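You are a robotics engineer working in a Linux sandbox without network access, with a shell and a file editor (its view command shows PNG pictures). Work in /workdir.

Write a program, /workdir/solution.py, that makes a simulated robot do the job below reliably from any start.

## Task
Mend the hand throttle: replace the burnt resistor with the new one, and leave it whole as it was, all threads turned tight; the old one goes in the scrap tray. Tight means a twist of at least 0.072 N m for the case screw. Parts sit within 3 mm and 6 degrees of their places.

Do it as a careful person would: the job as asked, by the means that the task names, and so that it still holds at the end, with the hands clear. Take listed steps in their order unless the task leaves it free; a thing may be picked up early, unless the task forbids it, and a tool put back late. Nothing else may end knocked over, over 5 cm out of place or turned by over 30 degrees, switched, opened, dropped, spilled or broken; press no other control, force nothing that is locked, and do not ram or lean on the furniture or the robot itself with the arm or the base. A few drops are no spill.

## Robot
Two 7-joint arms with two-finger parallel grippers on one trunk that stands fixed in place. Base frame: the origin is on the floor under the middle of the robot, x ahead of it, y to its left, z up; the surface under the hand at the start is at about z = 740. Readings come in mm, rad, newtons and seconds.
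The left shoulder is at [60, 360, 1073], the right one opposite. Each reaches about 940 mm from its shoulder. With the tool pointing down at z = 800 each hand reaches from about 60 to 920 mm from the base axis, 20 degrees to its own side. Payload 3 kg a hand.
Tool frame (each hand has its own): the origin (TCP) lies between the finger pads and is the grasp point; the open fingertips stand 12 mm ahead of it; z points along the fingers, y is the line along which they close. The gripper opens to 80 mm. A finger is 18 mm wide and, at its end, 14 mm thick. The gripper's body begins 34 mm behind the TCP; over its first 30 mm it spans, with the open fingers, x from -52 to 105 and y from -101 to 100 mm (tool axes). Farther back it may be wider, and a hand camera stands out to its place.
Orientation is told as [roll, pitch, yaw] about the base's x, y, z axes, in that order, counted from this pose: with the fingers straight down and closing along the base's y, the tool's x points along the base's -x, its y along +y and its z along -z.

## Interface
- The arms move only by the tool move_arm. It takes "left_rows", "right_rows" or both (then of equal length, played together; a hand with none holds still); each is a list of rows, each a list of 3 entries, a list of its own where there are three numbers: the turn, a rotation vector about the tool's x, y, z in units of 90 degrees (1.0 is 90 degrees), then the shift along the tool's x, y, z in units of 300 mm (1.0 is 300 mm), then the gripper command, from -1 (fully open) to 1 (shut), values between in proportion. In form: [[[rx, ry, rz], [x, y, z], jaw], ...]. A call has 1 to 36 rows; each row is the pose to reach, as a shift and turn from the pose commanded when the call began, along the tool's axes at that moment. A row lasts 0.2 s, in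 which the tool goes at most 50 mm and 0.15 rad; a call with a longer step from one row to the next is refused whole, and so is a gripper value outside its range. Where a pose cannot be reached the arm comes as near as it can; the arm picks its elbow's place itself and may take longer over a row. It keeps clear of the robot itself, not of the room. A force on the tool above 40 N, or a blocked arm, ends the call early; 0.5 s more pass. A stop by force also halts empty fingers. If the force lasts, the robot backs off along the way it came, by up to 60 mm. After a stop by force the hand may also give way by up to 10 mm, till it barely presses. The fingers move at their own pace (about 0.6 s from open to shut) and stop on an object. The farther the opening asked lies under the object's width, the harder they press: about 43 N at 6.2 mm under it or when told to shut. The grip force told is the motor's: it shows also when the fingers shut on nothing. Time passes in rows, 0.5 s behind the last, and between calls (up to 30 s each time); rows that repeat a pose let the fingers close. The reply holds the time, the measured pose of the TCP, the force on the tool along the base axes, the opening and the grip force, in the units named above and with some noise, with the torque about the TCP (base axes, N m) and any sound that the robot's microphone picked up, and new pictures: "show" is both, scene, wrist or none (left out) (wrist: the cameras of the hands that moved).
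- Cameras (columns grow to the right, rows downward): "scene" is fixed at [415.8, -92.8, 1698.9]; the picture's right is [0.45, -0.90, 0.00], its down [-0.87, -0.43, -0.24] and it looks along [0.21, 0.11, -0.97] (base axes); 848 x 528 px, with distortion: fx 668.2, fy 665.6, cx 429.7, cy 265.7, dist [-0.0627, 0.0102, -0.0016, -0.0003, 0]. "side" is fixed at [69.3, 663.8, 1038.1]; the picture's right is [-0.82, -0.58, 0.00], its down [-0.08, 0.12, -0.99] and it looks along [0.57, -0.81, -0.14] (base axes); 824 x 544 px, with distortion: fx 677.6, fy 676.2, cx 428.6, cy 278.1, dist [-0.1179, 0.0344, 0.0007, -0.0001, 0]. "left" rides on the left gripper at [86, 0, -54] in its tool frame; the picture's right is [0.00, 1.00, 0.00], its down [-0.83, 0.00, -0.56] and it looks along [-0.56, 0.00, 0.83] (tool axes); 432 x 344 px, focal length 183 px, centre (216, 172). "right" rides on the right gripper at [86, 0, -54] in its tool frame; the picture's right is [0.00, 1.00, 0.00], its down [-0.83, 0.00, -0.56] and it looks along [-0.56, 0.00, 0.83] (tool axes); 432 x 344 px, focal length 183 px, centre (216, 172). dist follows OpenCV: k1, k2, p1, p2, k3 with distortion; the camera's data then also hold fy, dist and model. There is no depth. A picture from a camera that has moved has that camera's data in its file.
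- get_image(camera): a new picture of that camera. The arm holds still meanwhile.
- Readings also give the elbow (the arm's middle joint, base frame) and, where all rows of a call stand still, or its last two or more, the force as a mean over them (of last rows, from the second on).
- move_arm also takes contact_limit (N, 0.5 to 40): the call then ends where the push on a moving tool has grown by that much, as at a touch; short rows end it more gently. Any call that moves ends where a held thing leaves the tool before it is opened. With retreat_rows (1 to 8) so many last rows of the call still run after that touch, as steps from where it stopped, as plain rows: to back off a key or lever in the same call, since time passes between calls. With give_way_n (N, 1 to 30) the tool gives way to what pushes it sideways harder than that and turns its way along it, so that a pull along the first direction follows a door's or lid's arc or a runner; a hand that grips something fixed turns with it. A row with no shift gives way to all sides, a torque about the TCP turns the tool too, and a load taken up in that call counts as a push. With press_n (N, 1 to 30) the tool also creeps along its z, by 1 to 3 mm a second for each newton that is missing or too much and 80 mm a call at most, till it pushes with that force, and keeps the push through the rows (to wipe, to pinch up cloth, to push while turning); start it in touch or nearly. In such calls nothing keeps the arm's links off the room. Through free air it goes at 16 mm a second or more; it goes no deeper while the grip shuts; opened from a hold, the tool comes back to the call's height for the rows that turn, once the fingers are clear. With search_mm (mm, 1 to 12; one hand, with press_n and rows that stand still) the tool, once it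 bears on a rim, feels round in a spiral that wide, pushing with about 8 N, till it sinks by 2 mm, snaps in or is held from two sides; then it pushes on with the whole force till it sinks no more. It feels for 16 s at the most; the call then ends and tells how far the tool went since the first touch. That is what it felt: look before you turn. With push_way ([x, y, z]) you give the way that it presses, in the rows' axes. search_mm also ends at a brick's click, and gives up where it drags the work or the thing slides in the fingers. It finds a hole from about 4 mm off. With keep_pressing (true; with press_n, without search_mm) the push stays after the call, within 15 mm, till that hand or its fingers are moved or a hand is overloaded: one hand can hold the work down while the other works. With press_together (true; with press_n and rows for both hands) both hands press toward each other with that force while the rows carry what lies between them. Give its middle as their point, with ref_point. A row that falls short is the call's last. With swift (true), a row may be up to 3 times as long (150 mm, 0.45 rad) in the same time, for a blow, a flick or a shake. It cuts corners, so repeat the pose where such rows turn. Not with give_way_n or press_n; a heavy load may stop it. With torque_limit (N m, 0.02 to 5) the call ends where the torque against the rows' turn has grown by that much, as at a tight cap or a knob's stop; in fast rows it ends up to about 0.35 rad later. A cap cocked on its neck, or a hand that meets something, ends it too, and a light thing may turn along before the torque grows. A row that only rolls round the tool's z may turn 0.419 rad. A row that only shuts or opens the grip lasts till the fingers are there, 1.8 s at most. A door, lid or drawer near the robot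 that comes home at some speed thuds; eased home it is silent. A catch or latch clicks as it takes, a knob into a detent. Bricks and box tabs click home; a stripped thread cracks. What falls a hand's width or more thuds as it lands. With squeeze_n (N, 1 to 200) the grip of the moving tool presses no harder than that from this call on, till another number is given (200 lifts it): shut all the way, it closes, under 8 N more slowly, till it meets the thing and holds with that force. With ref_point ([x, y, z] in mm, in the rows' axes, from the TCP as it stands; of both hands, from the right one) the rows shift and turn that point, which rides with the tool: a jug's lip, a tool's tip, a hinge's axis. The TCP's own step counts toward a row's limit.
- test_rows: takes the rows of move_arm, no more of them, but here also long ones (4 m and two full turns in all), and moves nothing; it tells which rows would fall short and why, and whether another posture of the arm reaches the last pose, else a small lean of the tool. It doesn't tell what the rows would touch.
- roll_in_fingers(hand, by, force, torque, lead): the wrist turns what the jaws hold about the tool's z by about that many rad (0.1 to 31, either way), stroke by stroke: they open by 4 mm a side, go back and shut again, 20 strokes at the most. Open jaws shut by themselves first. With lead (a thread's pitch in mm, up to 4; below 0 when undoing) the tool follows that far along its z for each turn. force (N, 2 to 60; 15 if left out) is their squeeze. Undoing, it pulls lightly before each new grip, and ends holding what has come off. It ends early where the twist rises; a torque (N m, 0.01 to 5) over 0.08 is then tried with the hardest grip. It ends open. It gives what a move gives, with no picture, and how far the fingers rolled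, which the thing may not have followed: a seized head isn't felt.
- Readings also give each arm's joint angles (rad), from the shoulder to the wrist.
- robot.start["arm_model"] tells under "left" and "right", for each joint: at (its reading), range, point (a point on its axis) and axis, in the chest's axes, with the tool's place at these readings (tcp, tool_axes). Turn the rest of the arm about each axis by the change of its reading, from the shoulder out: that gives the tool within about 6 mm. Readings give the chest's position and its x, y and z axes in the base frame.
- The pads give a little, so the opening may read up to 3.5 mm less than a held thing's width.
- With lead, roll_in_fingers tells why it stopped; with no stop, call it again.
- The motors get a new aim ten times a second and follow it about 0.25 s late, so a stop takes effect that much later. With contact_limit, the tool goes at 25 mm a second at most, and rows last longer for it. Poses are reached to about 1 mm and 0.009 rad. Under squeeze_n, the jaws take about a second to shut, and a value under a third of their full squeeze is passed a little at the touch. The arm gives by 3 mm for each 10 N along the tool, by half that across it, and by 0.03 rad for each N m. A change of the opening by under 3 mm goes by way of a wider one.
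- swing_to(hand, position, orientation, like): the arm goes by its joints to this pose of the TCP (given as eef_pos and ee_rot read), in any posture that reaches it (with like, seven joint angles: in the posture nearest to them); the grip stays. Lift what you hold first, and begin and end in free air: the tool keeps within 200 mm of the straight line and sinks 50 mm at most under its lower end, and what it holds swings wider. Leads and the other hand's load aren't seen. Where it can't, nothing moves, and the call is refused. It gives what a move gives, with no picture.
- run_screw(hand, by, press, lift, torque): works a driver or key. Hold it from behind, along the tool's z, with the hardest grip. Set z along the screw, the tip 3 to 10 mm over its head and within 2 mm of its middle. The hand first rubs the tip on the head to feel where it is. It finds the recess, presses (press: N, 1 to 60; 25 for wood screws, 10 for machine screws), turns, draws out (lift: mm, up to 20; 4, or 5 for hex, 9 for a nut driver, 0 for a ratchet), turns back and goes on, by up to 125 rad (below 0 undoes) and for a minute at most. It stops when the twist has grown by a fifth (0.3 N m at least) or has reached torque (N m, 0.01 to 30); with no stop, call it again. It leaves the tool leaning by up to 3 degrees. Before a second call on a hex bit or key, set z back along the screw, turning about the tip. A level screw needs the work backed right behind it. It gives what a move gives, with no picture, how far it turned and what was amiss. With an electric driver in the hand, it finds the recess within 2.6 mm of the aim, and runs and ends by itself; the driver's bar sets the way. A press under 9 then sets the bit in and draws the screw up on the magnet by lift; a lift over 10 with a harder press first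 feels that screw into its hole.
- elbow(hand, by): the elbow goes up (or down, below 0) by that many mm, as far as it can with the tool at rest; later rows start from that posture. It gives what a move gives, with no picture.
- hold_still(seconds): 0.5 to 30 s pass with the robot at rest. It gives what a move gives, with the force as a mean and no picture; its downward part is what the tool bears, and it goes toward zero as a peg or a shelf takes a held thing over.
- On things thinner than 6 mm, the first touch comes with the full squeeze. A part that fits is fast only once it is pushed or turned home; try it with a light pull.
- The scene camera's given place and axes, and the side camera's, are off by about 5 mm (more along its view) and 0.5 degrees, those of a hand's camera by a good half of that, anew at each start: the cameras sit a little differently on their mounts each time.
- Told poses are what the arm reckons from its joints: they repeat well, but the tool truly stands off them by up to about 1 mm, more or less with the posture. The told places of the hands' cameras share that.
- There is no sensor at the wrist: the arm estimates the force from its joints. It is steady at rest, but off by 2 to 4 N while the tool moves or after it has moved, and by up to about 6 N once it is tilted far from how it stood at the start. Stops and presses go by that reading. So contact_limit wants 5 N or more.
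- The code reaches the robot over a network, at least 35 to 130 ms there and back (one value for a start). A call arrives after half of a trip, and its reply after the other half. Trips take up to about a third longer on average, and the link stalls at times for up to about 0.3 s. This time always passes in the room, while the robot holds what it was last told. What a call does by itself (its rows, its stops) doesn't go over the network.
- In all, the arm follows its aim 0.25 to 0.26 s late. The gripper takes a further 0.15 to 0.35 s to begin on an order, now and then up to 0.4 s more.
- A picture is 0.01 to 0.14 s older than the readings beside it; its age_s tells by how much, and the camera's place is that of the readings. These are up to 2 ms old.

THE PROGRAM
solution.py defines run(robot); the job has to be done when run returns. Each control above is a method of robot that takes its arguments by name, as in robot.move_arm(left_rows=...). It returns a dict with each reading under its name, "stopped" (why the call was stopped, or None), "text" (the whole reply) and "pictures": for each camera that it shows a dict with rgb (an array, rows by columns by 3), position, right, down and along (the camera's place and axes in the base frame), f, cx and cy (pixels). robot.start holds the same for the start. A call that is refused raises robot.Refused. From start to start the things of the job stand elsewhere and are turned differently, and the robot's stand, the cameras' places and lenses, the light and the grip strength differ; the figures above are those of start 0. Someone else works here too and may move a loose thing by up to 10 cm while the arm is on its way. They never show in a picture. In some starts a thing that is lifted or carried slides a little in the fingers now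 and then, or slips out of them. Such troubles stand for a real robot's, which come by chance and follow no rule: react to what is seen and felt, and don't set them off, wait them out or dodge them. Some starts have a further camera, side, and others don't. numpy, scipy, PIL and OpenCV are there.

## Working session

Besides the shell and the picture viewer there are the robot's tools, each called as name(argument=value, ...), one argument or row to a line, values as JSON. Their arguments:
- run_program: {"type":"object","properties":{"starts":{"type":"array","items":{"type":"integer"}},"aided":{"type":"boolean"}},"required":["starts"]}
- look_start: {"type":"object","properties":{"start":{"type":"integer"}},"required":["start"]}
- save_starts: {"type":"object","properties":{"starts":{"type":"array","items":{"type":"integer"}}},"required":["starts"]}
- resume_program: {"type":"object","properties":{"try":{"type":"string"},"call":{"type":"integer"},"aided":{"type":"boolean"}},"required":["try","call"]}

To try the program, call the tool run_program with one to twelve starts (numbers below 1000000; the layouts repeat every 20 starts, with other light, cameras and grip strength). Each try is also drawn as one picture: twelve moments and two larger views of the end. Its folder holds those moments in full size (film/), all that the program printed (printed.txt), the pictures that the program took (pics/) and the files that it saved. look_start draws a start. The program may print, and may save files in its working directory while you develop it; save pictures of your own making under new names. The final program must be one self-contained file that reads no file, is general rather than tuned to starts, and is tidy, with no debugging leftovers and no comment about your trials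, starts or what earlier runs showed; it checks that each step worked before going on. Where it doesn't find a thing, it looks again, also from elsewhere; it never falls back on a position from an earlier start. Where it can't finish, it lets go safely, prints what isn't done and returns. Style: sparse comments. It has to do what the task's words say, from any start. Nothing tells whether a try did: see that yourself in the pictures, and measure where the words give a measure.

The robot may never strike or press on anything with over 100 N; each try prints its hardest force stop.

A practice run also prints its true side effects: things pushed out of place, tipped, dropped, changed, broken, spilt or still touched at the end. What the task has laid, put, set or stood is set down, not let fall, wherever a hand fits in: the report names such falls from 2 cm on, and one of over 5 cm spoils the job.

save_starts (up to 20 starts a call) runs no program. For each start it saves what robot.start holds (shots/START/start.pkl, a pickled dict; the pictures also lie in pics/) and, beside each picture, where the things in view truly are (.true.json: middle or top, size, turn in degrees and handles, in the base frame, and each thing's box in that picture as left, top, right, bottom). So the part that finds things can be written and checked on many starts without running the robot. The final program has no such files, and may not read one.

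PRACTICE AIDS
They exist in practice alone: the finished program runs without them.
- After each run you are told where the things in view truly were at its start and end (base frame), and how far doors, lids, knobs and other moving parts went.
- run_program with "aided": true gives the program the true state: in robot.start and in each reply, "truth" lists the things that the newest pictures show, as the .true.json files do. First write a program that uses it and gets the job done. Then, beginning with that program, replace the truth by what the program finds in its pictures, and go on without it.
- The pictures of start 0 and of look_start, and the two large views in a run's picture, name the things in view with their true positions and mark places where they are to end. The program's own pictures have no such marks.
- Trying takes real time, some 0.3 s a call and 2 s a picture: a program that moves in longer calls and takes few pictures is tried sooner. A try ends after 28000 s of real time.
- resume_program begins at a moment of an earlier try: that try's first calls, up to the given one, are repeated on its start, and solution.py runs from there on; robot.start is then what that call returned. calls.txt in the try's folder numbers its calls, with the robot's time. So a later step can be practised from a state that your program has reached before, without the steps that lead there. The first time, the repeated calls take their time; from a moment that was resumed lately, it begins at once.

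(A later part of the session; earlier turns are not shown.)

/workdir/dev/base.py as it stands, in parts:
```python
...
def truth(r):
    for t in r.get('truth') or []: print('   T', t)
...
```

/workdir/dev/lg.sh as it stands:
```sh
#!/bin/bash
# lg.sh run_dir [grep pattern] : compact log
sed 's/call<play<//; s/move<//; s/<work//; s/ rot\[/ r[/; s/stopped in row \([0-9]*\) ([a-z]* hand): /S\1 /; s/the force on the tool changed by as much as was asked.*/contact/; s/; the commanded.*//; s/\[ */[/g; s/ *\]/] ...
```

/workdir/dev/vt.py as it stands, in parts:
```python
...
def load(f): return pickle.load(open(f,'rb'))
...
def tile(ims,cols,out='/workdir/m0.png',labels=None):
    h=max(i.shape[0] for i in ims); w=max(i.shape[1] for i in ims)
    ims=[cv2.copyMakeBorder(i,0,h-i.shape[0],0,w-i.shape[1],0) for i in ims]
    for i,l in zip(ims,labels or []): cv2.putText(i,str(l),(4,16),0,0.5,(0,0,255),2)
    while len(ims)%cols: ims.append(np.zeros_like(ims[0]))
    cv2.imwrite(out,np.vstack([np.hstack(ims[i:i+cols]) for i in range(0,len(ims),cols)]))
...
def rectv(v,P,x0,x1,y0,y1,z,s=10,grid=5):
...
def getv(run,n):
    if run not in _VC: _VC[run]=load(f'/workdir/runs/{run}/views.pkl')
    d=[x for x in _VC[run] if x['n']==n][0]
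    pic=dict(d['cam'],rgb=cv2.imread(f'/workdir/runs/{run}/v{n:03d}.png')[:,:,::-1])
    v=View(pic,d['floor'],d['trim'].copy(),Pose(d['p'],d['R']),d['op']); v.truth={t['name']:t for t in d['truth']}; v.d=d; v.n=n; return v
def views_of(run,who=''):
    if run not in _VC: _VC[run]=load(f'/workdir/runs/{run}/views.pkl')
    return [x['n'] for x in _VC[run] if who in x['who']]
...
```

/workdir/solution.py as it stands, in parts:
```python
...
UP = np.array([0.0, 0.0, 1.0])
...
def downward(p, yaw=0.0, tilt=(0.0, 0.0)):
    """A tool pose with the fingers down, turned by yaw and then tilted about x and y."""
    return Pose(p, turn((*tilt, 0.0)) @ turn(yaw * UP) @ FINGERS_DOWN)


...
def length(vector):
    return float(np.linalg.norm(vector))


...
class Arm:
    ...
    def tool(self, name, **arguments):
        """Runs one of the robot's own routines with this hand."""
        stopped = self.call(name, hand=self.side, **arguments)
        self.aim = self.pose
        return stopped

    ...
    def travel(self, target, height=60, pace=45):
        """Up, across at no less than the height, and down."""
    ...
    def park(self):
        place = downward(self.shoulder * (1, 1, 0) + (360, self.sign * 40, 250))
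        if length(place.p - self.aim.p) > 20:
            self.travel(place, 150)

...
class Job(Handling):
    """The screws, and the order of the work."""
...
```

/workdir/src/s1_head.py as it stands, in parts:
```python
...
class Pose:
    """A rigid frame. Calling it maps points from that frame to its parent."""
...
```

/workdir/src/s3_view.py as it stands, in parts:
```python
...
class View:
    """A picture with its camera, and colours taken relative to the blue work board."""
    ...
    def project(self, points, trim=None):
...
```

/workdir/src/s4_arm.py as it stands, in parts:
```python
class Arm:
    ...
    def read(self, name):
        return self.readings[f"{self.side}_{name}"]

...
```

```bash
cd /workdir && cat runs/019_start0/printed.txt | head -30; grep -n "leant" runs/019_start*/log.txt | cut -c1-500; dev/lg.sh 019_start0 | grep -v "FIT" | awk '/^#18[0-9] /{f=1} f' | cut -c1-200 | head -90
```

```text
Stopped because the right arm was stopped: stopped in row 16 (right hand): the arm was blocked; the commanded pose is now the measured one. Not done: scrap the burnt resistor, fit the new resistor, put the trigger back, put the cover back, tighten the screws, set the trigger straight.
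runs/019_start0/log.txt:740:#302 595.2 r call<play<move<go<travel p[ 433.2 -326.   248.8] rot[ 0.2  0.  -1.5] F[1.3 0.1 0.9] op79.9 gf0 q7 0.29 ['the right forearm leant on something, up to 35 N', 'stops so far: 1', 'stopped in row 16 (right hand): the arm was blocked; the commanded pose is now the measured one']
runs/019_start0/log.txt:743:#303 596.5 r call<play<move<go<travel p[ 426.5 -369.7  250.6] rot[ 0.4 -0.1 -0.8] F[ 1.2  1.8 -1.1] op79.9 gf0 q7 0.19 ['the right forearm leant on something, up to 33 N', 'stops so far: 2', 'stopped in row 3 (right hand): the arm was blocked; the commanded pose is now the measured one']
runs/019_start17/log.txt:637:#296 563.9 r call<play<move<go<travel p[ 690.  -323.2  130.1] rot[ 0.1 -0.1 76.4] F[ 1.3 -1.1  0.2] op80.1 gf0 q7 -1.02 ['the right forearm leant on something, up to 51 N', 'stops so far: 1', 'stopped in row 14 (right hand): the arm was blocked (forearm on something outside); the commanded pose is now the measured one']
#180 378.2 r go<travel p[580.3 -23.3 201.] r[0.1 0.1 -0.2] F[1.2 0.8 -1.2] op79.7 gf0 q7 0.59 
VIEW 181 look_at<overview<free_place<bring new [652, -21, 752] y-127; trigger [488, 119, 757] y-88; cover [566, 211, 754] y-90; screw [588, 251, 758] y4; screw [514, 182, 758] y-11; burnt [612, 75, 76
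#182 381.6 r go<travel p[582.5 47.6 151.5] r[-0.1 0. 59.9] F[0.4 1.9 0.9] op79.7 gf0 q7 -0.29 
VIEW 183 look_at<free_place<bring<scrap_burnt new [652, -21, 752] y-127; trigger [488, 119, 757] y-88; cover [566, 211, 754] y-90; screw [588, 251, 758] y4; screw [514, 182, 758] y-11; burnt [612, 75,
 = free_place burnt resistor [549.45 -44.02 6.4] r0.0 p0.0 y60.03 t=382 #183
#184 384.0 r go<travel p[602.5 72.5 52.6] r[-13.3 0. 90.1] F[1.9 0.3 1.4] op19.6 gf0 q7 -0.52 
#185 385.0 r go<pinch p[606.1 72.5 37.8] r[-13.2 0. 90.1] F[2.2 0.5 0.9] op19.6 gf0 q7 -0.51 
#186 387.0 r feel<pinch p[608.1 73.5 22.8] r[-13.2 0. 90.1] F[0.7 0.1 1.] op19.6 gf0 q7 -0.51 
 = feel -0.00 t=387 #186
#187 388.2 r grip<pinch<pick p[609. 73.8 22.7] r[-13.2 0. 90.1] F[0.2 0.4 0.5] op11.3 gf43 q7 -0.51 
 = pinch t=388 #187
#188 389.6 r go<pick p[608.8 73.3 46.2] r[-13.2 0. 90.] F[0.3 0.2 0.9] op11.3 gf43 q7 -0.52 
 = pick burnt resistor t=390 #188
#189 392.1 r go<travel p[592.1 -169.4 46.7] r[-13. 0.1 90.1] F[0.1 0.8 2.] op11.3 gf43 q7 -0.74 
VIEW 190 carry<deliver<bring<scrap_burnt new [652, -21, 752] y-127; trigger [488, 119, 757] y-88; cover [566, 211, 754] y-90; screw [588, 251, 758] y4; screw [514, 182, 758] y-11; burnt [594, -168, 78
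 SPOT deliver<bring scrap tray []
#191 394.7 r feel<lower p[593.4 -168.6 27.5] r[-13. 0.1 90.1] F[1. 1.4 2.] op11.3 gf43 q7 -0.72 
 = feel -0.00 t=395 #191
#192 396.7 r feel<lower p[593. -169.7 20.5] r[-12.9 0.1 90.1] F[1.3 0. 1.9] op11.3 gf43 q7 -0.71 ["S6 contact
 = feel 4.04 t=397 #192
#193 397.5 r lower<deliver p[593. -169.6 20.5] r[-12.9 0.1 90.1] F[1.5 0.1 1.2] op11.3 gf44 q7 -0.71 
 = lower True t=398 #193
#194 398.7 r grip<let_go<release p[592.9 -169.3 21.4] r[-12.9 0.1 90.1] F[1.3 0.6 3.2] op18.3 gf0 q7 -0.71 
#195 399.9 r go<let_go p[587.3 -170.2 45.1] r[-13. 0.1 90.1] F[1.4 0.1 0.1] op18.3 gf0 q7 -0.73 
#196 403.3 r go<travel p[579.3 66.5 85.] r[-0.1 -0.1 -10.1] F[0.7 0.4 0.7] op79.8 gf0 q7 0.87 
VIEW 197 look_at<see_case<find_case<measure new [652, -21, 752] y-127; trigger [488, 119, 757] y-88; cover [566, 211, 754] y-90; screw [588, 251, 758] y4; screw [514, 182, 758] y-11; burnt [595, -168,
 = see_case case True t=403 #197
#198 406.6 r go<travel p[597.8 -153.2 70.9] r[-0.2 0.1 80.2] F[1.7 0.5 1.] op79.8 gf0 q7 -0.86 
VIEW 199 look_at<measure<locate<bring new [652, -21, 752] y-127; trigger [488, 119, 757] y-88; cover [566, 211, 754] y-90; screw [588, 251, 758] y4; screw [514, 182, 758] y-11; burnt [595, -168, 757] 
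#200 409.8 r go<travel p[609.6 -170.3 70.5] r[0.2 -0.1 -10.2] F[0.8 0.9 0.5] op79.8 gf0 q7 0.48 
VIEW 201 look_at<measure<locate<bring new [652, -21, 752] y-127; trigger [488, 119, 757] y-88; cover [566, 211, 754] y-90; screw [588, 251, 758] y4; screw [514, 182, 758] y-11; burnt [595, -168, 757] 
 SPOT measure<locate burnt resistor [([587.0, -127.0], 142, 0.5), ([563.0, -122.0], 53, 0.48)]
 SPOT measure<locate burnt resistor [([581.0, -127.0], 142, 0.5), ([560.0, -125.0], 53, 0.49)]
 SPOT measure<locate burnt resistor [([556.0, -131.0], 53, 0.49), ([578.0, -131.0], 142, 0.49)]
 = measure burnt resistor [560.42 -124.46 17.21] r-0.0 p0.2 y52.48 m0.43 t=410 #201
#202 413.0 r go<travel p[579.9 -74.4 200.3] r[-0.1 -0.1 0.] F[0.6 0.3 0.5] op79.8 gf0 q7 0.52 
VIEW 203 look_at<overview<guesses<locate new [652, -21, 752] y-127; trigger [488, 119, 757] y-88; cover [566, 211, 754] y-90; screw [588, 251, 758] y4; screw [514, 182, 758] y-11; burnt [595, -168, 75
 SPOT guesses<locate burnt resistor [([479.0, 118.0], 172, 0.76), ([497.0, 109.0], 150, 0.56)]
#204 416.0 r go<travel p[579.3 67. 85.7] r[0.3 0.1 -10.1] F[1.7 1.2 -0.2] op79.8 gf0 q7 0.89 
VIEW 205 look_at<see_case<find_case<measure new [652, -21, 752] y-127; trigger [488, 119, 757] y-88; cover [566, 211, 754] y-90; screw [588, 251, 758] y4; screw [514, 182, 758] y-11; burnt [595, -168,
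 = see_case case True t=416 #205
#206 419.4 r go<travel p[482.2 133.3 71.2] r[0.1 0. 80.] F[0.2 0.3 0.1] op79.8 gf0 q7 -0.31 
VIEW 207 look_at<measure<locate<bring new [652, -21, 752] y-127; trigger [488, 119, 757] y-88; cover [566, 211, 754] y-90; screw [588, 251, 758] y4; screw [514, 182, 758] y-11; burnt [595, -168, 757] 
#208 422.5 r go<travel p[494.3 115.3 70.8] r[-0.1 0.1 -10.] F[0.7 1.3 0.] op79.8 gf0 q7 1.04 
VIEW 209 look_at<measure<locate<bring new [652, -21, 752] y-127; trigger [488, 119, 757] y-88; cover [566, 211, 754] y-90; screw [588, 251, 758] y4; screw [514, 182, 758] y-11; burnt [595, -168, 757] 
 SPOT measure<locate burnt resistor [([470.0, 121.0], 165, 0.6), ([443.0, 128.0], 158, 0.52)]
 SPOT measure<locate burnt resistor [([467.0, 121.0], 165, 0.56), ([442.0, 136.0], 128, 0.49)]
 SPOT measure<locate burnt resistor [([466.0, 121.0], 165, 0.53), ([439.0, 136.0], 128, 0.47)]
 = measure burnt resistor [471.93 119.8 6.4] r0.0 p0.0 y164.05 m0.54 t=422 #209
#210 425.3 r go<travel p[579.1 67.5 86.4] r[0.1 0.2 -9.7] F[0.5 1.2 -1.4] op79.8 gf0 q7 0.88 
VIEW 211 look_at<see_case<find_case<measure new [652, -21, 752] y-127; trigger [488, 119, 757] y-88; cover [566, 211, 754] y-90; screw [588, 251, 758] y4; screw [514, 182, 758] y-11; burnt [595, -168,
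 = see_case case True t=425 #211
#212 428.7 r go<travel p[499.7 123.9 71.] r[-0.1 0.2 79.9] F[0.2 -0.1 0.3] op79.8 gf0 q7 -0.35 
VIEW 213 look_at<measure<locate<bring new [652, -21, 752] y-127; trigger [488, 119, 757] y-88; cover [566, 211, 754] y-90; screw [588, 251, 758] y4; screw [514, 182, 758] y-11; burnt [595, -168, 757] 
#214 431.8 r go<travel p[511.7 106.4 70.7] r[0.1 0.1 -9.9] F[0.6 0.3 -0.1] op79.8 gf0 q7 1.00 
VIEW 215 look_at<measure<locate<bring new [652, -21, 752] y-127; trigger [488, 119, 757] y-88; cover [566, 211, 754] y-90; screw [588, 251, 758] y4; screw [514, 182, 758] y-11; burnt [595, -168, 757] 
 SPOT measure<locate burnt resistor [([473.0, 118.0], 172, 0.96), ([454.0, 122.0], 158, 0.67)]
 SPOT measure<locate burnt resistor [([470.0, 118.0], 172, 0.91), ([451.0, 122.0], 158, 0.63)]
 SPOT measure<locate burnt resistor [([469.0, 118.0], 172, 0.84), ([449.0, 122.0], 158, 0.6)]
 = measure burnt resistor [471.86 118.13 6.4] r0.0 p0.0 y168.81 m0.42 t=432 #215
#216 437.1 r go<travel p[420.3 -400.8 249.5] r[0.3 0.2 -0.1] F[1.2 0.2 -0.6] op79.8 gf0 q7 0.07 
#217 439.3 l go<travel p[579.5 205.8 199.3] r[0.3 0.1 0.1] F[1.5 0.1 0.2] op79.8 gf0 q7 0.33 
VIEW 218 look_at<overview<guesses<locate new [652, -21, 752] y-127; trigger [488, 119, 757] y-88; cover [566, 211, 754] y-90; screw [588, 251, 758] y4; screw [514, 182, 758] y-11; burnt [595, -168, 75
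 SPOT guesses<locate burnt resistor [([562.0, 350.0], 0, 1.02), ([476.0, 116.0], 172, 0.86)]
#219 442.1 l go<travel p[580.1 66.9 84.2] r[0.1 0. -9.9] F[1.8 -0.1 -0.3] op79.8 gf0 q7 0.49 
VIEW 220 look_at<see_case<find_case<measure new [652, -21, 752] y-127; trigger [488, 119, 757] y-88; cover [566, 211, 754] y-90; screw [588, 251, 758] y4; screw [514, 182, 758] y-11; burnt [595, -168,
 = see_case case True t=442 #220
#221 446.1 l go<travel p[559.1 335.5 70.7] r[-0.1 0.2 -100.3] F[0.3 1.1 0.2] op79.8 gf0 q7 -1.48 
VIEW 222 look_at<measure<locate<bring new [652, -21, 752] y-127; trigger [488, 119, 757] y-88; cover [566, 211, 754] y-90; screw [588, 251, 758] y4; screw [514, 182, 758] y-11; burnt [595, -168, 757] 
#223 449.2 l go<travel p[576.5 347.3 69.5] r[-0.1 0.1 -10.3] F[1.4 0. -0.1] op79.8 gf0 q7 -0.12 
VIEW 224 look_at<measure<locate<bring new [652, -21, 752] y-127; trigger [488, 119, 757] y-88; cover [566, 211, 754] y-90; screw [588, 251, 758] y4; screw [514, 182, 758] y-11; burnt [595, -168, 757] 
 SPOT measure<locate burnt resistor [([547.0, 365.0], 90, 0.82), ([686.0, 344.0], 0, 0.69)]
 SPOT measure<locate burnt resistor [([544.0, 366.0], 82, 0.81), ([686.0, 345.0], 7, 0.66)]
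 SPOT measure<locate burnt resistor [([542.0, 366.0], 82, 0.78), ([559.0, 351.0], 0, 0.63)]
 = measure burnt resistor [542.88 361.74 6.4] r0.0 p0.0 y89.63 m0.34 t=449 #224
#225 452.9 l go<travel p[420.2 399.6 249.9] r[0.3 -0.2 0.2] F[0.3 0.1 -1.1] op79.8 gf0 q7 -0.11 
#226 456.5 r go<travel p[580.5 66.9 85.9] r[0.1 0. -10.4] F[0.3 1.8 0.8] op79.8 gf0 q7 0.86 
VIEW 227 look_at<see_case<find_case<measure new [652, -21, 752] y-127; trigger [488, 119, 757] y-88; cover [566, 211, 754] y-90; screw [588, 251, 758] y4; screw [514, 182, 758] y-11; burnt [595, -168,
 = see_case case True t=456 #227
#228 459.8 r go<travel p[479.9 130.5 70.3] r[-0.2 -0.2 80.] F[1.2 1.1 -0.7] op79.8 gf0 q7 -0.35 
VIEW 229 look_at<measure<locate<bring new [652, -21, 752] y-127; trigger [488, 119, 757] y-88; cover [566, 211, 754] y-90; screw [588, 251, 758] y4; screw [514, 182, 758] y-11; burnt [595, -168, 757] 
#230 462.9 r go<travel p[491.5 112.5 70.1] r[0. 0. -10.3] F[2.4 0.4 0.6] op79.8 gf0 q7 1.01 
VIEW 231 look_at<measure<locate<bring new [652, -21, 752] y-127; trigger [488, 119, 757] y-88; cover [566, 211, 754] y-90; screw [588, 251, 758] y4; screw [514, 182, 758] y-11; burnt [595, -168, 757] 
 SPOT measure<locate burnt resistor [([470.0, 120.0], 165, 0.59), ([446.0, 135.0], 128, 0.51)]
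 SPOT measure<locate burnt resistor [([467.0, 122.0], 165, 0.56), ([443.0, 135.0], 128, 0.48)]
 SPOT measure<locate burnt resistor [([466.0, 122.0], 165, 0.53), ([437.0, 137.0], 128, 0.45)]
 = measure burnt resistor [471.75 119.71 6.4] r0.0 p0.0 y163.64 m0.49 t=463 #231
#232 467.1 r go<travel p[579.5 -224.2 200.9] r[0.2 0. 0.4] F[1.9 0.8 -0.7] op79.8 gf0 q7 0.22 
VIEW 233 look_at<overview<guesses<locate new [652, -21, 752] y-127; trigger [488, 119, 757] y-88; cover [566, 211, 754] y-90; screw [588, 251, 758] y4; screw [514, 182, 758] y-11; burnt [595, -168, 75
 SPOT guesses<locate burnt resistor [([841.0, -233.0], 0, 0.65), ([481.0, -359.0], 0, 0.63)]
```

View /workdir/runs/019_start0/film.png

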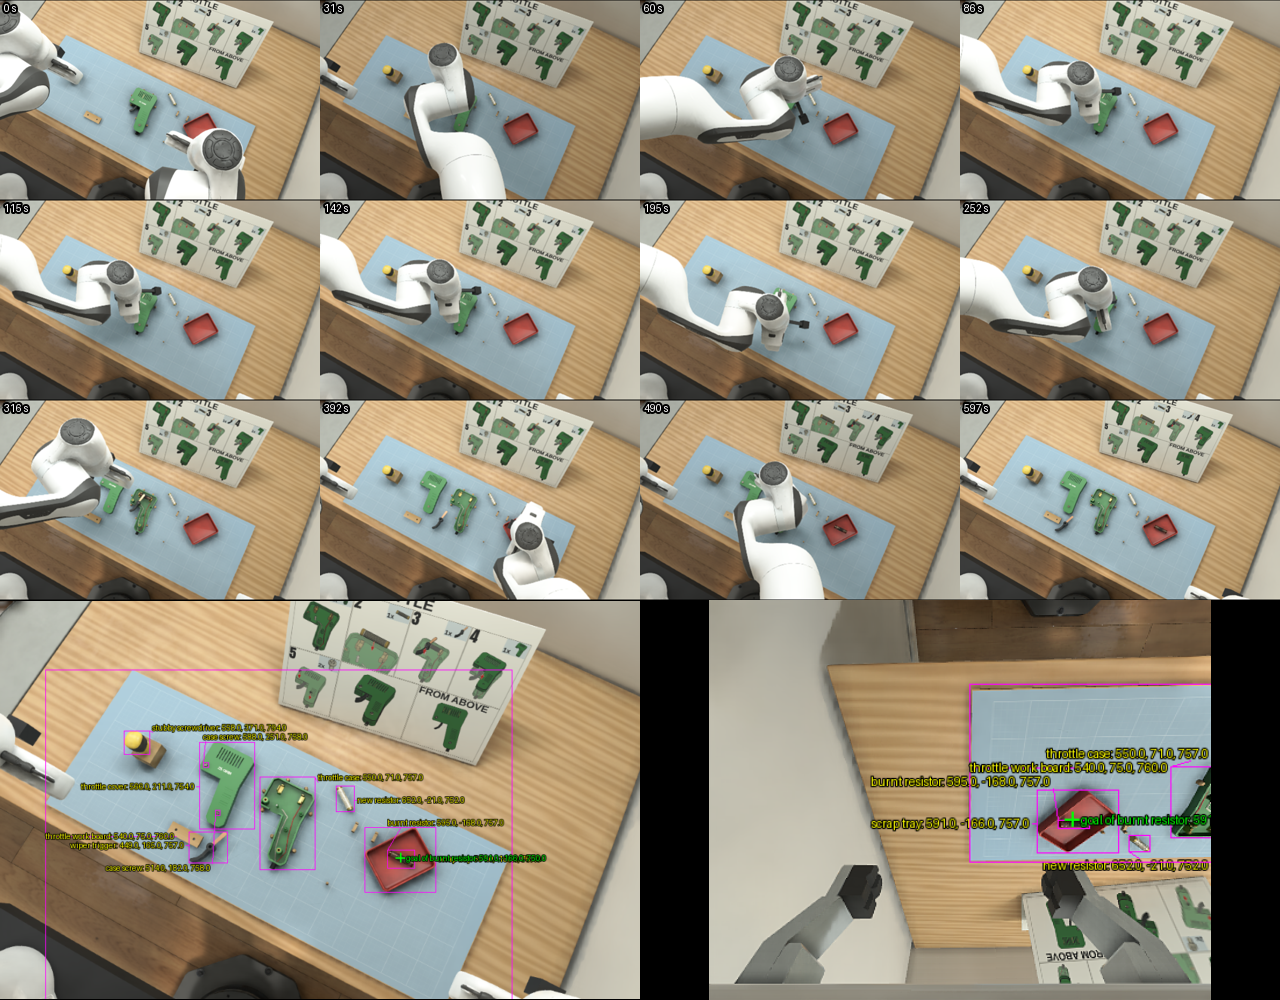

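```bash
cd /workdir && head -5 runs/019_start0/calls.txt | cut -c1-300; tail -5 runs/019_start0/calls.txt | cut -c1-300; ls runs/019_start0/film runs/019_start0/pics | head -30; python3 - <<'E'
import pickle,numpy as np
np.set_printoptions(precision=2,suppress=True,linewidth=200)
st=pickle.load(open('shots/0/start.pkl','rb'))
print(st.keys())
for k,v in st['arm_model']['right'].items(): print(k,np.array(v))
E
dev/lg.sh 019_start0 | grep -v "FIT" | awk '/^#29[0-9] /{f=1} f' | cut -c1-160 | grep -v SPOT | head -40
```

```text
1 2.0 s move_arm
2 5.7 s move_arm
3 5.8 s get_image
4 9.7 s move_arm
5 13.5 s move_arm
299 586.4 s get_image
300 589.5 s move_arm
301 589.6 s get_image
302 595.2 s move_arm
303 596.5 s move_arm
runs/019_start0/film:
00_0s.png
01_31s.png
02_60s.png
03_86s.png
04_115s.png
05_142s.png
06_195s.png
07_252s.png
08_316s.png
09_392s.png
10_490s.png
11_597s.png

runs/019_start0/pics:
000_left.json
000_left.png
000_right.json
000_right.png
000_scene.json
000_scene.png
000_side.json
000_side.png
004_left.json
004_left.png
015_right.json
015_right.png
017_right.json
017_right.png
020_right.json
dict_keys(['stopped', 'text', 'clock', 'left_eef_pos', 'left_ee_rot', 'left_force', 'left_ft_torque', 'left_opening', 'left_grip_force', 'left_joint angles', 'left_elbow', 'right_eef_pos', 'right_ee_rot', 'right_force', 'right_ft_torque', 'right_opening', 'right_grip_force', 'right_joint angles', 'right_elbow', 'chest position', 'chest axes', 'pictures', 'arm_model'])
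at [ 0.3  -0.14  0.11  2.47  0.02  0.81  0.39]
range [[-2.86  2.86]
 [-1.73  1.73]
 [-2.86  2.86]
 [ 0.1   3.04]
 [-2.86  2.86]
 [-0.58  3.12]
 [-3.65  2.08]]
point [[  60.  -360.     0. ]
 [  60.  -360.     0. ]
 [  18.5 -372.9  313. ]
 [  93.4 -340.2  324.3]
 [ 402.2 -209.4  119.8]
 [ 402.2 -209.4  119.8]
 [ 483.4 -175.5   12.8]]
axis [[ 0.    0.    1.  ]
 [-0.3   0.95  0.  ]
 [-0.13 -0.04  0.99]
 [-0.4   0.92 -0.01]
 [ 0.67  0.28 -0.69]
 [-0.38  0.92  0.  ]
 [-0.    0.   -1.  ]]
slides [False False False False False False False]
tcp [ 483.3 -175.3  -87.2]
tool_axes [[-1. -0.  0.]
 [-0.  1.  0.]
 [-0.  0. -1.]]
#290 573.4 r go<travel p[579.7 67.4 85.7] r[0. 0. -9.9] F[1. 0.9 1.1] op79.9 gf0 q7 0.81 
VIEW 291 look_at<see_case<find_case<measure new [652, -21, 752] y-127; trigger [489, 118, 757] y-99; cover [566, 211, 754] y-90; screw [588, 251, 758] y4; screw
 = see_case case True t=573 #291
#292 576.8 r go<travel p[476.9 134.3 70.7] r[-0.2 0. 80.] F[0.8 0.3 1.3] op79.9 gf0 q7 -0.40 
VIEW 293 look_at<measure<locate<bring new [652, -21, 752] y-127; trigger [455, 156, 757] y-100; cover [566, 211, 754] y-90; screw [588, 251, 758] y4; screw [514
#294 580.0 r go<travel p[489.4 116.8 70.6] r[0.2 0.1 -9.9] F[0.1 1.1 0.5] op79.9 gf0 q7 0.95 
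VIEW 295 look_at<measure<locate<bring new [652, -21, 752] y-127; trigger [449, 165, 757] y-100; cover [566, 211, 754] y-90; screw [588, 251, 758] y4; screw [514
 = measure burnt resistor [447.49 161.3 6.4] r0.0 p0.0 y-175.68 m0.41 t=580 #295
#296 583.0 r go<travel p[579.3 66.7 85.5] r[-0.2 0. -9.8] F[0.9 0.6 2.1] op79.9 gf0 q7 0.80 
VIEW 297 look_at<see_case<find_case<measure new [652, -21, 752] y-127; trigger [449, 165, 757] y-100; cover [566, 211, 754] y-90; screw [588, 251, 758] y4; scre
 = see_case case True t=583 #297
#298 586.4 r go<travel p[496.8 129.7 70.6] r[-0.1 0. 79.8] F[1.1 0.3 -0.1] op79.9 gf0 q7 -0.43 
VIEW 299 look_at<measure<locate<bring new [652, -21, 752] y-127; trigger [449, 165, 757] y-100; cover [566, 211, 754] y-90; screw [588, 251, 758] y4; screw [514
#300 589.5 r go<travel p[508.2 112.3 70.6] r[0. 0. -10.2] F[1.1 1.5 0.3] op79.9 gf0 q7 0.93 
VIEW 301 look_at<measure<locate<bring new [652, -21, 752] y-127; trigger [449, 165, 757] y-100; cover [566, 211, 754] y-90; screw [588, 251, 758] y4; screw [514
 = measure burnt resistor [435.36 161.41 9.23] r-2.0 p13.7 y148.83 m0.42 t=590 #301
#302 595.2 r go<travel p[433.2 -326. 248.8] r[0.2 0. -1.5] F[1.3 0.1 0.9] op79.9 gf0 q7 0.29 ['the right forearm leant on something, up to 35 N', 'stops so far:
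 TROUBLE bring the right arm was stopped: S16 the arm was blocked
 TROUBLE scrap_burnt the right arm was stopped: S16 the arm was blocked
#303 596.5 r go<travel p[426.5 -369.7 250.6] r[0.4 -0.1 -0.8] F[1.2 1.8 -1.1] op79.9 gf0 q7 0.19 ['the right forearm leant on something, up to 33 N', 'stops so 
 = clear_hands t=596 #303
```

View /workdir/runs/019_start17/film.png

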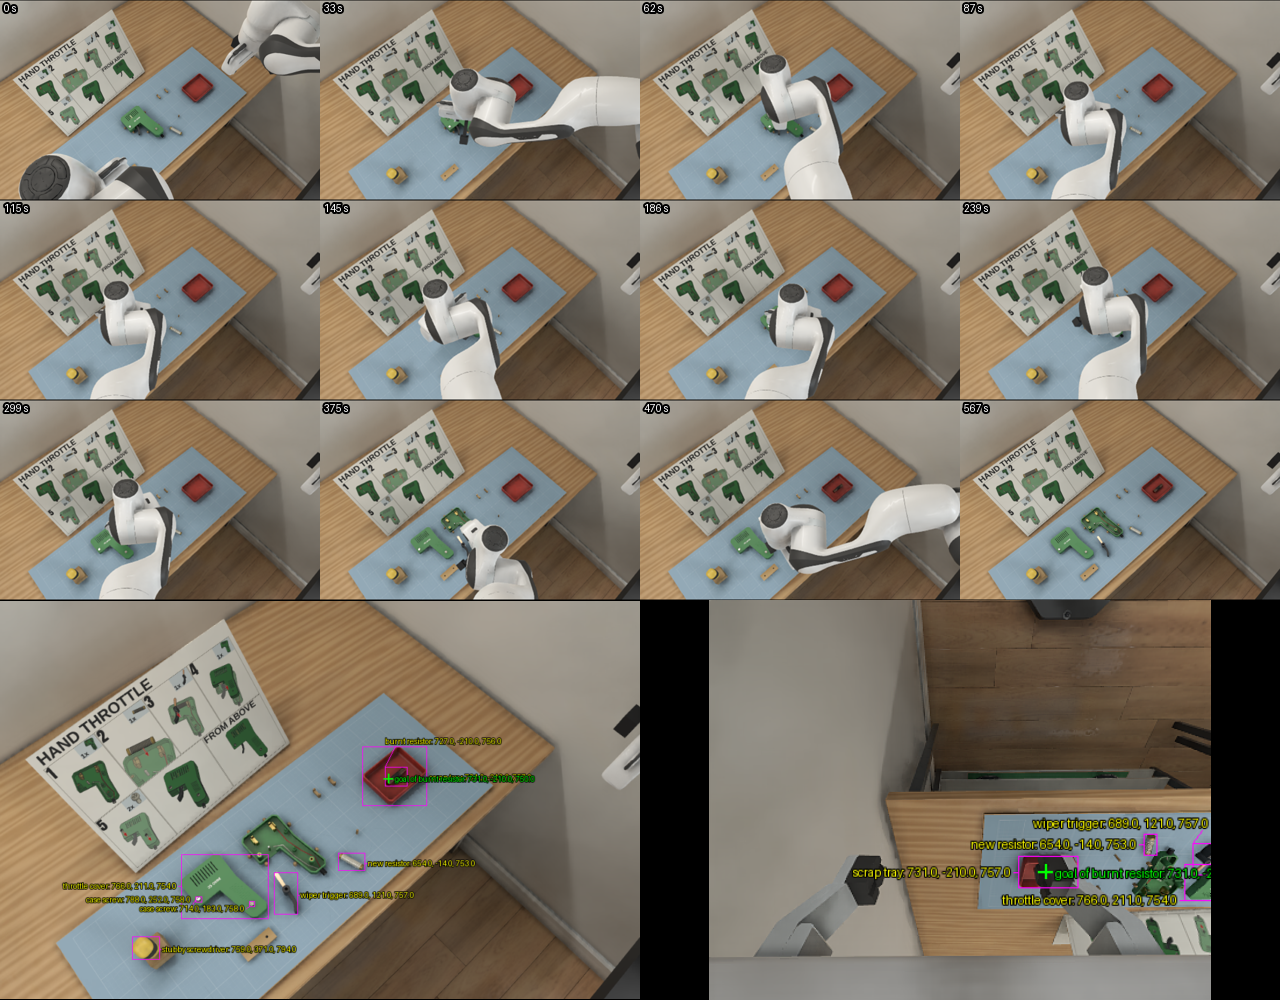

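```bash
cd /workdir && ls shots shots/0 shots/0/pics; python3 - <<'E'
import pickle,numpy as np,cv2
ims=[]
for s in range(20):
    st=pickle.load(open(f'shots/{s}/start.pkl','rb'))
    row=[]
    for c in ('right','left'):
        im=cv2.resize(st['pictures'][c]['rgb'][:,:,::-1].copy(),None,fx=.45,fy=.45,interpolation=cv2.INTER_AREA)
        cv2.putText(im,f"{s}{c[0]} {st[c+'_eef_pos'][1]:.0f}",(3,14),0,.45,(0,0,255),1); row.append(im)
    ims.append(np.hstack(row))
cv2.imwrite('m0.png',np.vstack([np.hstack(ims[i:i+4]) for i in range(0,20,4)]))
E
```

```text
shots:
0
1
10
11
12
13
14
15
16
17
18
19
2
3
4
5
6
7
8
9

shots/0:
pics
start.pkl

shots/0/pics:
000_left.json
000_left.png
000_left.true.json
000_right.json
000_right.png
000_right.true.json
000_scene.json
000_scene.png
000_scene.true.json
000_side.json
000_side.png
000_side.true.json
```

View /workdir/m0.png

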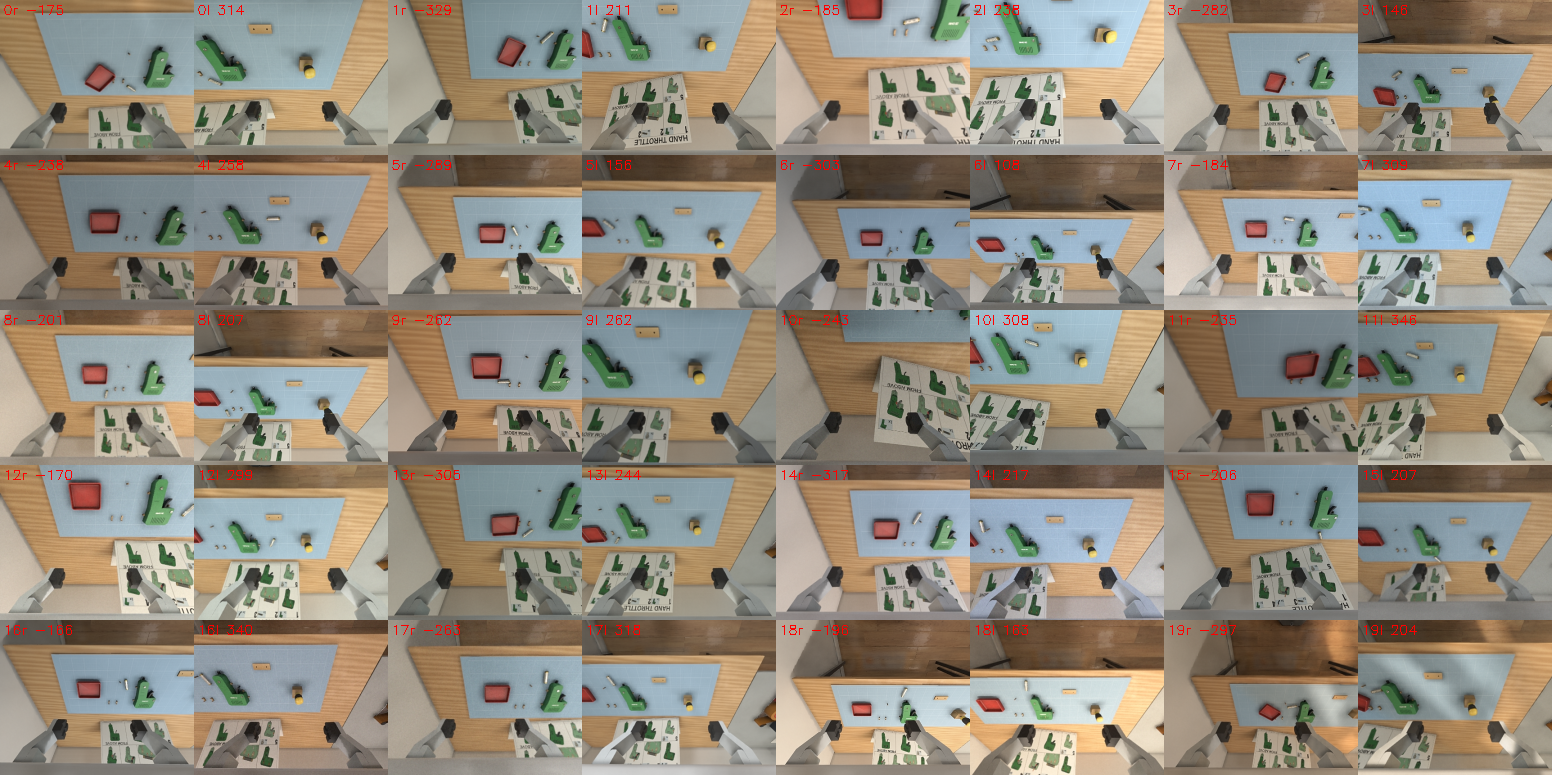

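```bash
cd /workdir && cat > dev/t19.py <<'E'
exec(open('/workdir/dev/vt.py').read())
import json
ims=[]
for s in (0,17,6,1):
    st=load(f'shots/{s}/start.pkl')
    tr=json.load(open(f'shots/{s}/pics/000_right.true.json'))
    tr=tr if isinstance(tr,list) else tr.get('things',tr)
    print(s,[(t['name'],t.get('centre')) for t in tr if 'board' in t['name']], st['right_elbow'], st['left_elbow'],st['chest position'])
    v=View(st['pictures']['right'],740)
    ims.append(rectv(v,Pose(),250,1150,-750,200,0,0.6,50))
tile(ims,2)
E
python3 dev/t19.py
```

```text
0 [('throttle work board', [540.0, 75.0, 760.0])] [92.9, -340.1, 1396.9] [97.1, 353.0, 1396.9] [0.1, 0.0, 1073.1]
17 [('throttle work board', [740.0, 75.0, 760.0])] [176.8, -341.9, 1377.2] [120.0, 354.1, 1394.1] [0.1, 0.1, 1073.0]
6 [('throttle work board', [740.0, -25.0, 760.0])] [98.0, -353.0, 1397.0] [112.1, 327.9, 1393.9] [0.1, 0.0, 1073.1]
1 [('throttle work board', [590.0, 25.0, 760.0])] [115.2, -356.1, 1394.9] [170.9, 334.0, 1379.0] [0.1, 0.1, 1073.1]
```

View /workdir/m0.png

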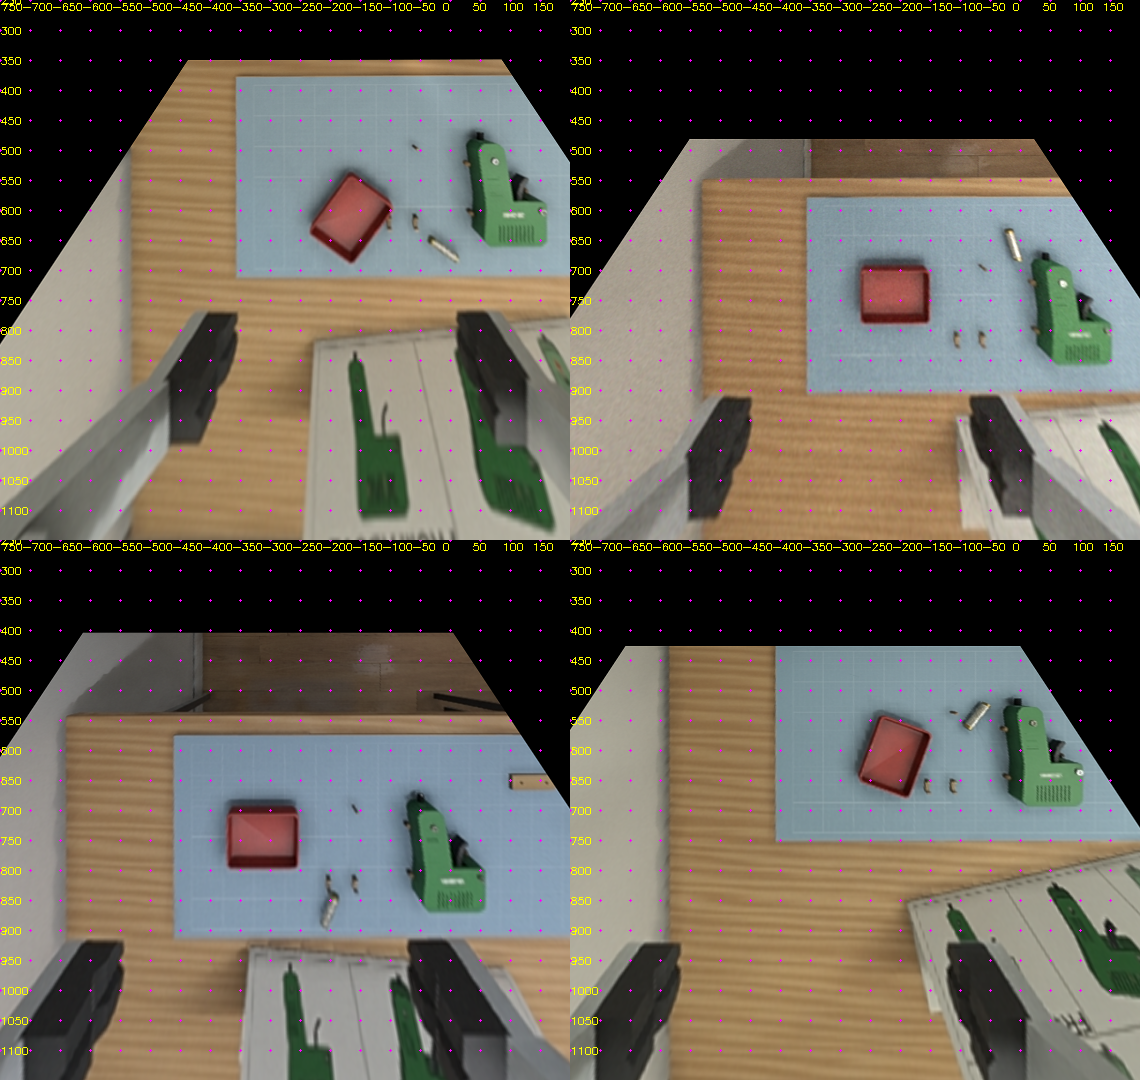

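```bash
cd /workdir && cat > dev/e16.py <<'E'

def run(robot):
    job = Job(robot); a = job.right; b = job.left
    def show(tag, a=a):
        sh = a.shoulder + a.floor*UP; e = np.array(a.read("elbow")); t = np.array(a.read("eef_pos"))
        d = (t - sh)[:2]; d /= length(d); off = (e - sh)[:2] @ (-d[1], d[0])
        print(tag, "t%.0f" % job.right.readings["clock"], "elbow", e.round(), "off %.0f" % off, np.round(a.read("joint angles"), 2))
    show("start"); b.park(); a.park(); show("park")
    for k in range(4):
        a.travel(downward((580, 66, 85), -10)); show("case")
        a.travel(downward((598, -153, 70), 80))
        a.travel(downward((610, -170, 70), -10)); show("tray")
        a.travel(downward((580, -74, 200), 0))
    a.park(); show("park")
    print(a.tool("elbow", by=100)); show("elbow up")
    print(a.tool("elbow", by=100)); show("elbow up")
    a.travel(downward((580, 66, 85), -10)); show("case")
    a.travel(downward((480, 130, 70), 80));
    a.travel(downward((490, 115, 70), -10)); show("far")
    print(a.tool("elbow", by=100)); show("elbow up")
    a.park(); show("park")
E
cat src/s[0-9]_*.py dev/e16.py > solution.py && python3 -m py_compile solution.py
```

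```text
(no output)
```

run_program(
  starts=[0],
  aided=true,
)

```text
start 0: the program ran to its end; ended at 69 s after 26 calls; force stops 0; side effects: none; picture: runs/020_start0/film.png
truly, at the start (base frame, mm): new resistor middle [652.0, -21.0, 752.0], turned -127.0 degrees; wiper trigger middle [575.0, 91.0, 760.0], turned -90.0 degrees; throttle cover middle [555.0, 70.0, 767.0], turned -90.0 degrees; case screw middle [577.0, 111.0, 771.0], turned -90.0 degrees; case screw middle [503.0, 42.0, 771.0], turned -90.0 degrees; burnt resistor middle [611.0, 75.0, 760.0], turned -90.0 degrees; scrap tray inside top [596.0, -167.0, 750.0], turned -37.0 degrees; stubby screwdriver middle [559.0, 371.0, 794.0], turned 76.0 degrees; scrap tray middle [596.0, -167.0, 757.0], turned -37.0 degrees; throttle work board middle [540.0, 75.0, 760.0], turned -90.0 degrees; throttle case middle [549.0, 70.0, 757.0], turned -90.0 degrees
truly, at the end (base frame, mm): new resistor middle [652.0, -21.0, 752.0], turned -127.0 degrees; wiper trigger middle [575.0, 91.0, 760.0], turned -90.0 degrees; throttle cover middle [555.0, 70.0, 767.0], turned -90.0 degrees; case screw middle [577.0, 111.0, 771.0], turned -90.0 degrees; case screw middle [503.0, 42.0, 771.0], turned -90.0 degrees; burnt resistor middle [611.0, 75.0, 760.0], turned -90.0 degrees; scrap tray inside top [596.0, -167.0, 750.0], turned -37.0 degrees; stubby screwdriver middle [559.0, 371.0, 794.0], turned 76.0 degrees; scrap tray middle [596.0, -167.0, 757.0], turned -37.0 degrees; throttle work board middle [540.0, 75.0, 760.0], turned -90.0 degrees; throttle case middle [549.0, 70.0, 757.0], turned -90.0 degrees
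start t0 elbow [  93. -340. 1397.] off 5 [ 0.3  -0.14  0.11  2.47  0.02  0.81  0.39]
park t5 elbow [ -11. -379. 1391.] off -27 [ 0.06 -0.48 -0.18  2.75 -0.1   0.86 -0.03]
case t9 elbow [ 283. -216. 1263.] off -30 [ 0.51  0.7   0.19  1.71 -0.19  0.75  0.97]
tray t16 elbow [ 280. -306. 1309.] off -21 [ 0.19  0.51  0.14  2.09 -0.12  0.55  0.59]
case t20 elbow [ 284. -217. 1263.] off -31 [ 0.5   0.7   0.21  1.71 -0.19  0.76  0.98]
tray t26 elbow [ 281. -310. 1308.] off -25 [ 0.16  0.51  0.17  2.09 -0.16  0.55  0.62]
case t30 elbow [ 289. -224. 1262.] off -40 [ 0.46  0.7   0.26  1.71 -0.24  0.76  1.  ]
tray t37 elbow [ 283. -317. 1308.] off -32 [ 0.11  0.52  0.21  2.09 -0.19  0.55  0.64]
case t40 elbow [ 293. -228. 1260.] off -46 [ 0.42  0.72  0.3   1.7  -0.28  0.77  1.03]
tray t47 elbow [ 285. -323. 1307.] off -39 [ 0.07  0.52  0.25  2.09 -0.23  0.55  0.66]
park t51 elbow [  -9. -340. 1392.] off 12 [-0.19 -0.48  0.08  2.76  0.05  0.85 -0.15]
None
elbow up t52 elbow [  -8. -340. 1392.] off 12 [-0.19 -0.47  0.08  2.76  0.05  0.85 -0.15]
None
elbow up t53 elbow [  -8. -340. 1392.] off 12 [-0.19 -0.47  0.08  2.76  0.05  0.85 -0.15]
case t57 elbow [ 303. -243. 1257.] off -64 [ 0.33  0.74  0.41  1.7  -0.38  0.78  1.09]
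far t63 elbow [ 278. -218. 1270.] off -66 [ 0.45  0.68  0.41  1.84 -0.4   0.7   1.26]
None
elbow up t64 elbow [ 263. -203. 1275.] off -45 [ 0.57  0.66  0.28  1.85 -0.27  0.67  1.18]
park t69 elbow [ -13. -375. 1391.] off -23 [ 0.03 -0.48 -0.15  2.76 -0.09  0.86 -0.04]
```

```bash
cd /workdir && cat > dev/t20.py <<'E'
exec(open('/workdir/dev/vt.py').read())
ims=[];L=[]
for s in (0,1,2,3,4,5,6,7,8,9,17,19):
    run=f'019_start{s}'
    ns=views_of(run,'measure')
    got=0
    for n in ns:
        v=getv(run,n)
        t=v.truth.get('burnt resistor'); tr=v.truth.get('scrap tray')
        if not t or not tr or 'see_case' in v.d['who']: continue
        c=np.array(t['centre'])-(0,0,746)
        if length((c-tr['centre'])[:2])>30 or length((v.tool.p-c)[:2])>40: continue
        px=v.project(c).astype(int); im=cv2.copyMakeBorder(v.picture['rgb'][:,:,::-1].copy(),60,60,60,60,0)[px[1]+60-45:px[1]+60+45,px[0]+60-55:px[0]+60+55]
        ims.append(cv2.resize(im,None,fx=2.2,fy=2.2,interpolation=cv2.INTER_CUBIC)); L.append(f'{s} {n}'); got+=1
        if got==2: break
tile(ims,6,labels=L)
E
python3 dev/t20.py
```

```text
(no output)
```

View /workdir/m0.png

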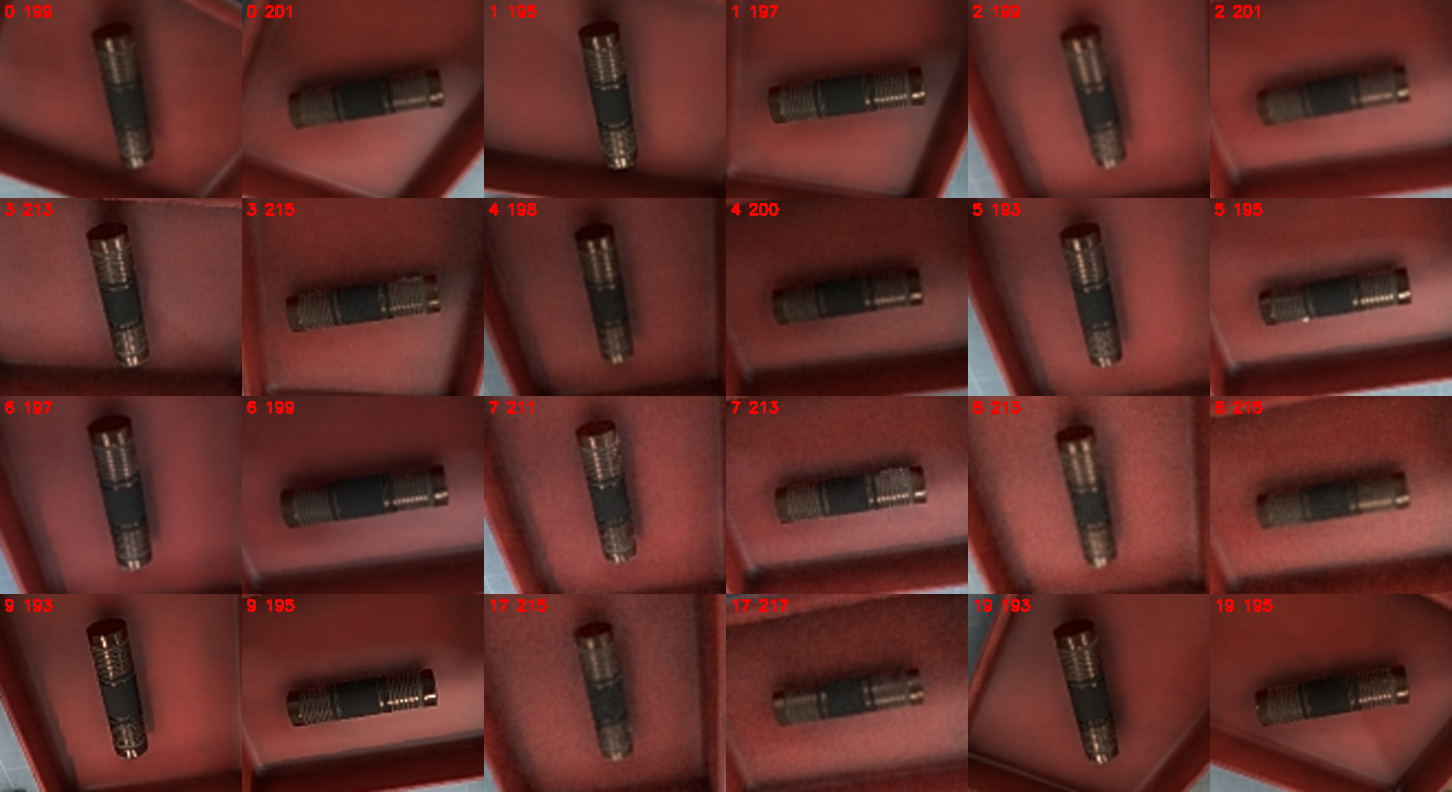

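```bash
cd /workdir && cat > dev/t21.py <<'E'
exec(open('/workdir/dev/vt.py').read())
ims=[];L=[]
for run,n in [('019_start0',201),('019_start1',197),('019_start4',200),('019_start6',199),('019_start8',215),('019_start17',217)]:
    v=getv(run,n); c=np.array(v.truth['burnt resistor']['centre'])-(0,0,746); px=v.project(c).astype(int)
    red, green, blue = cv2.GaussianBlur(v.rgb, (0, 0), 0.6).transpose(2, 0, 1)
    light = (red + green + blue) / 3
    redness = (red - 2 * green + blue) / (light + 0.08)
    for m in (redness/1.2,(red-blue)/(light+.08)/1.5,light):
        im=cv2.applyColorMap((m.clip(0,1)*255).astype(np.uint8),cv2.COLORMAP_JET)
        im=cv2.copyMakeBorder(im,90,90,90,90,0)[px[1]+90-60:px[1]+90+60,px[0]+90-80:px[0]+90+80]
        ims.append(cv2.resize(im,None,fx=1.5,fy=1.5))
bar=cv2.applyColorMap(np.tile(np.linspace(0,255,240).astype(np.uint8),(30,1)),cv2.COLORMAP_JET)
tile(ims+[bar],6)
E
python3 dev/t21.py
```

```text
(no output)
```

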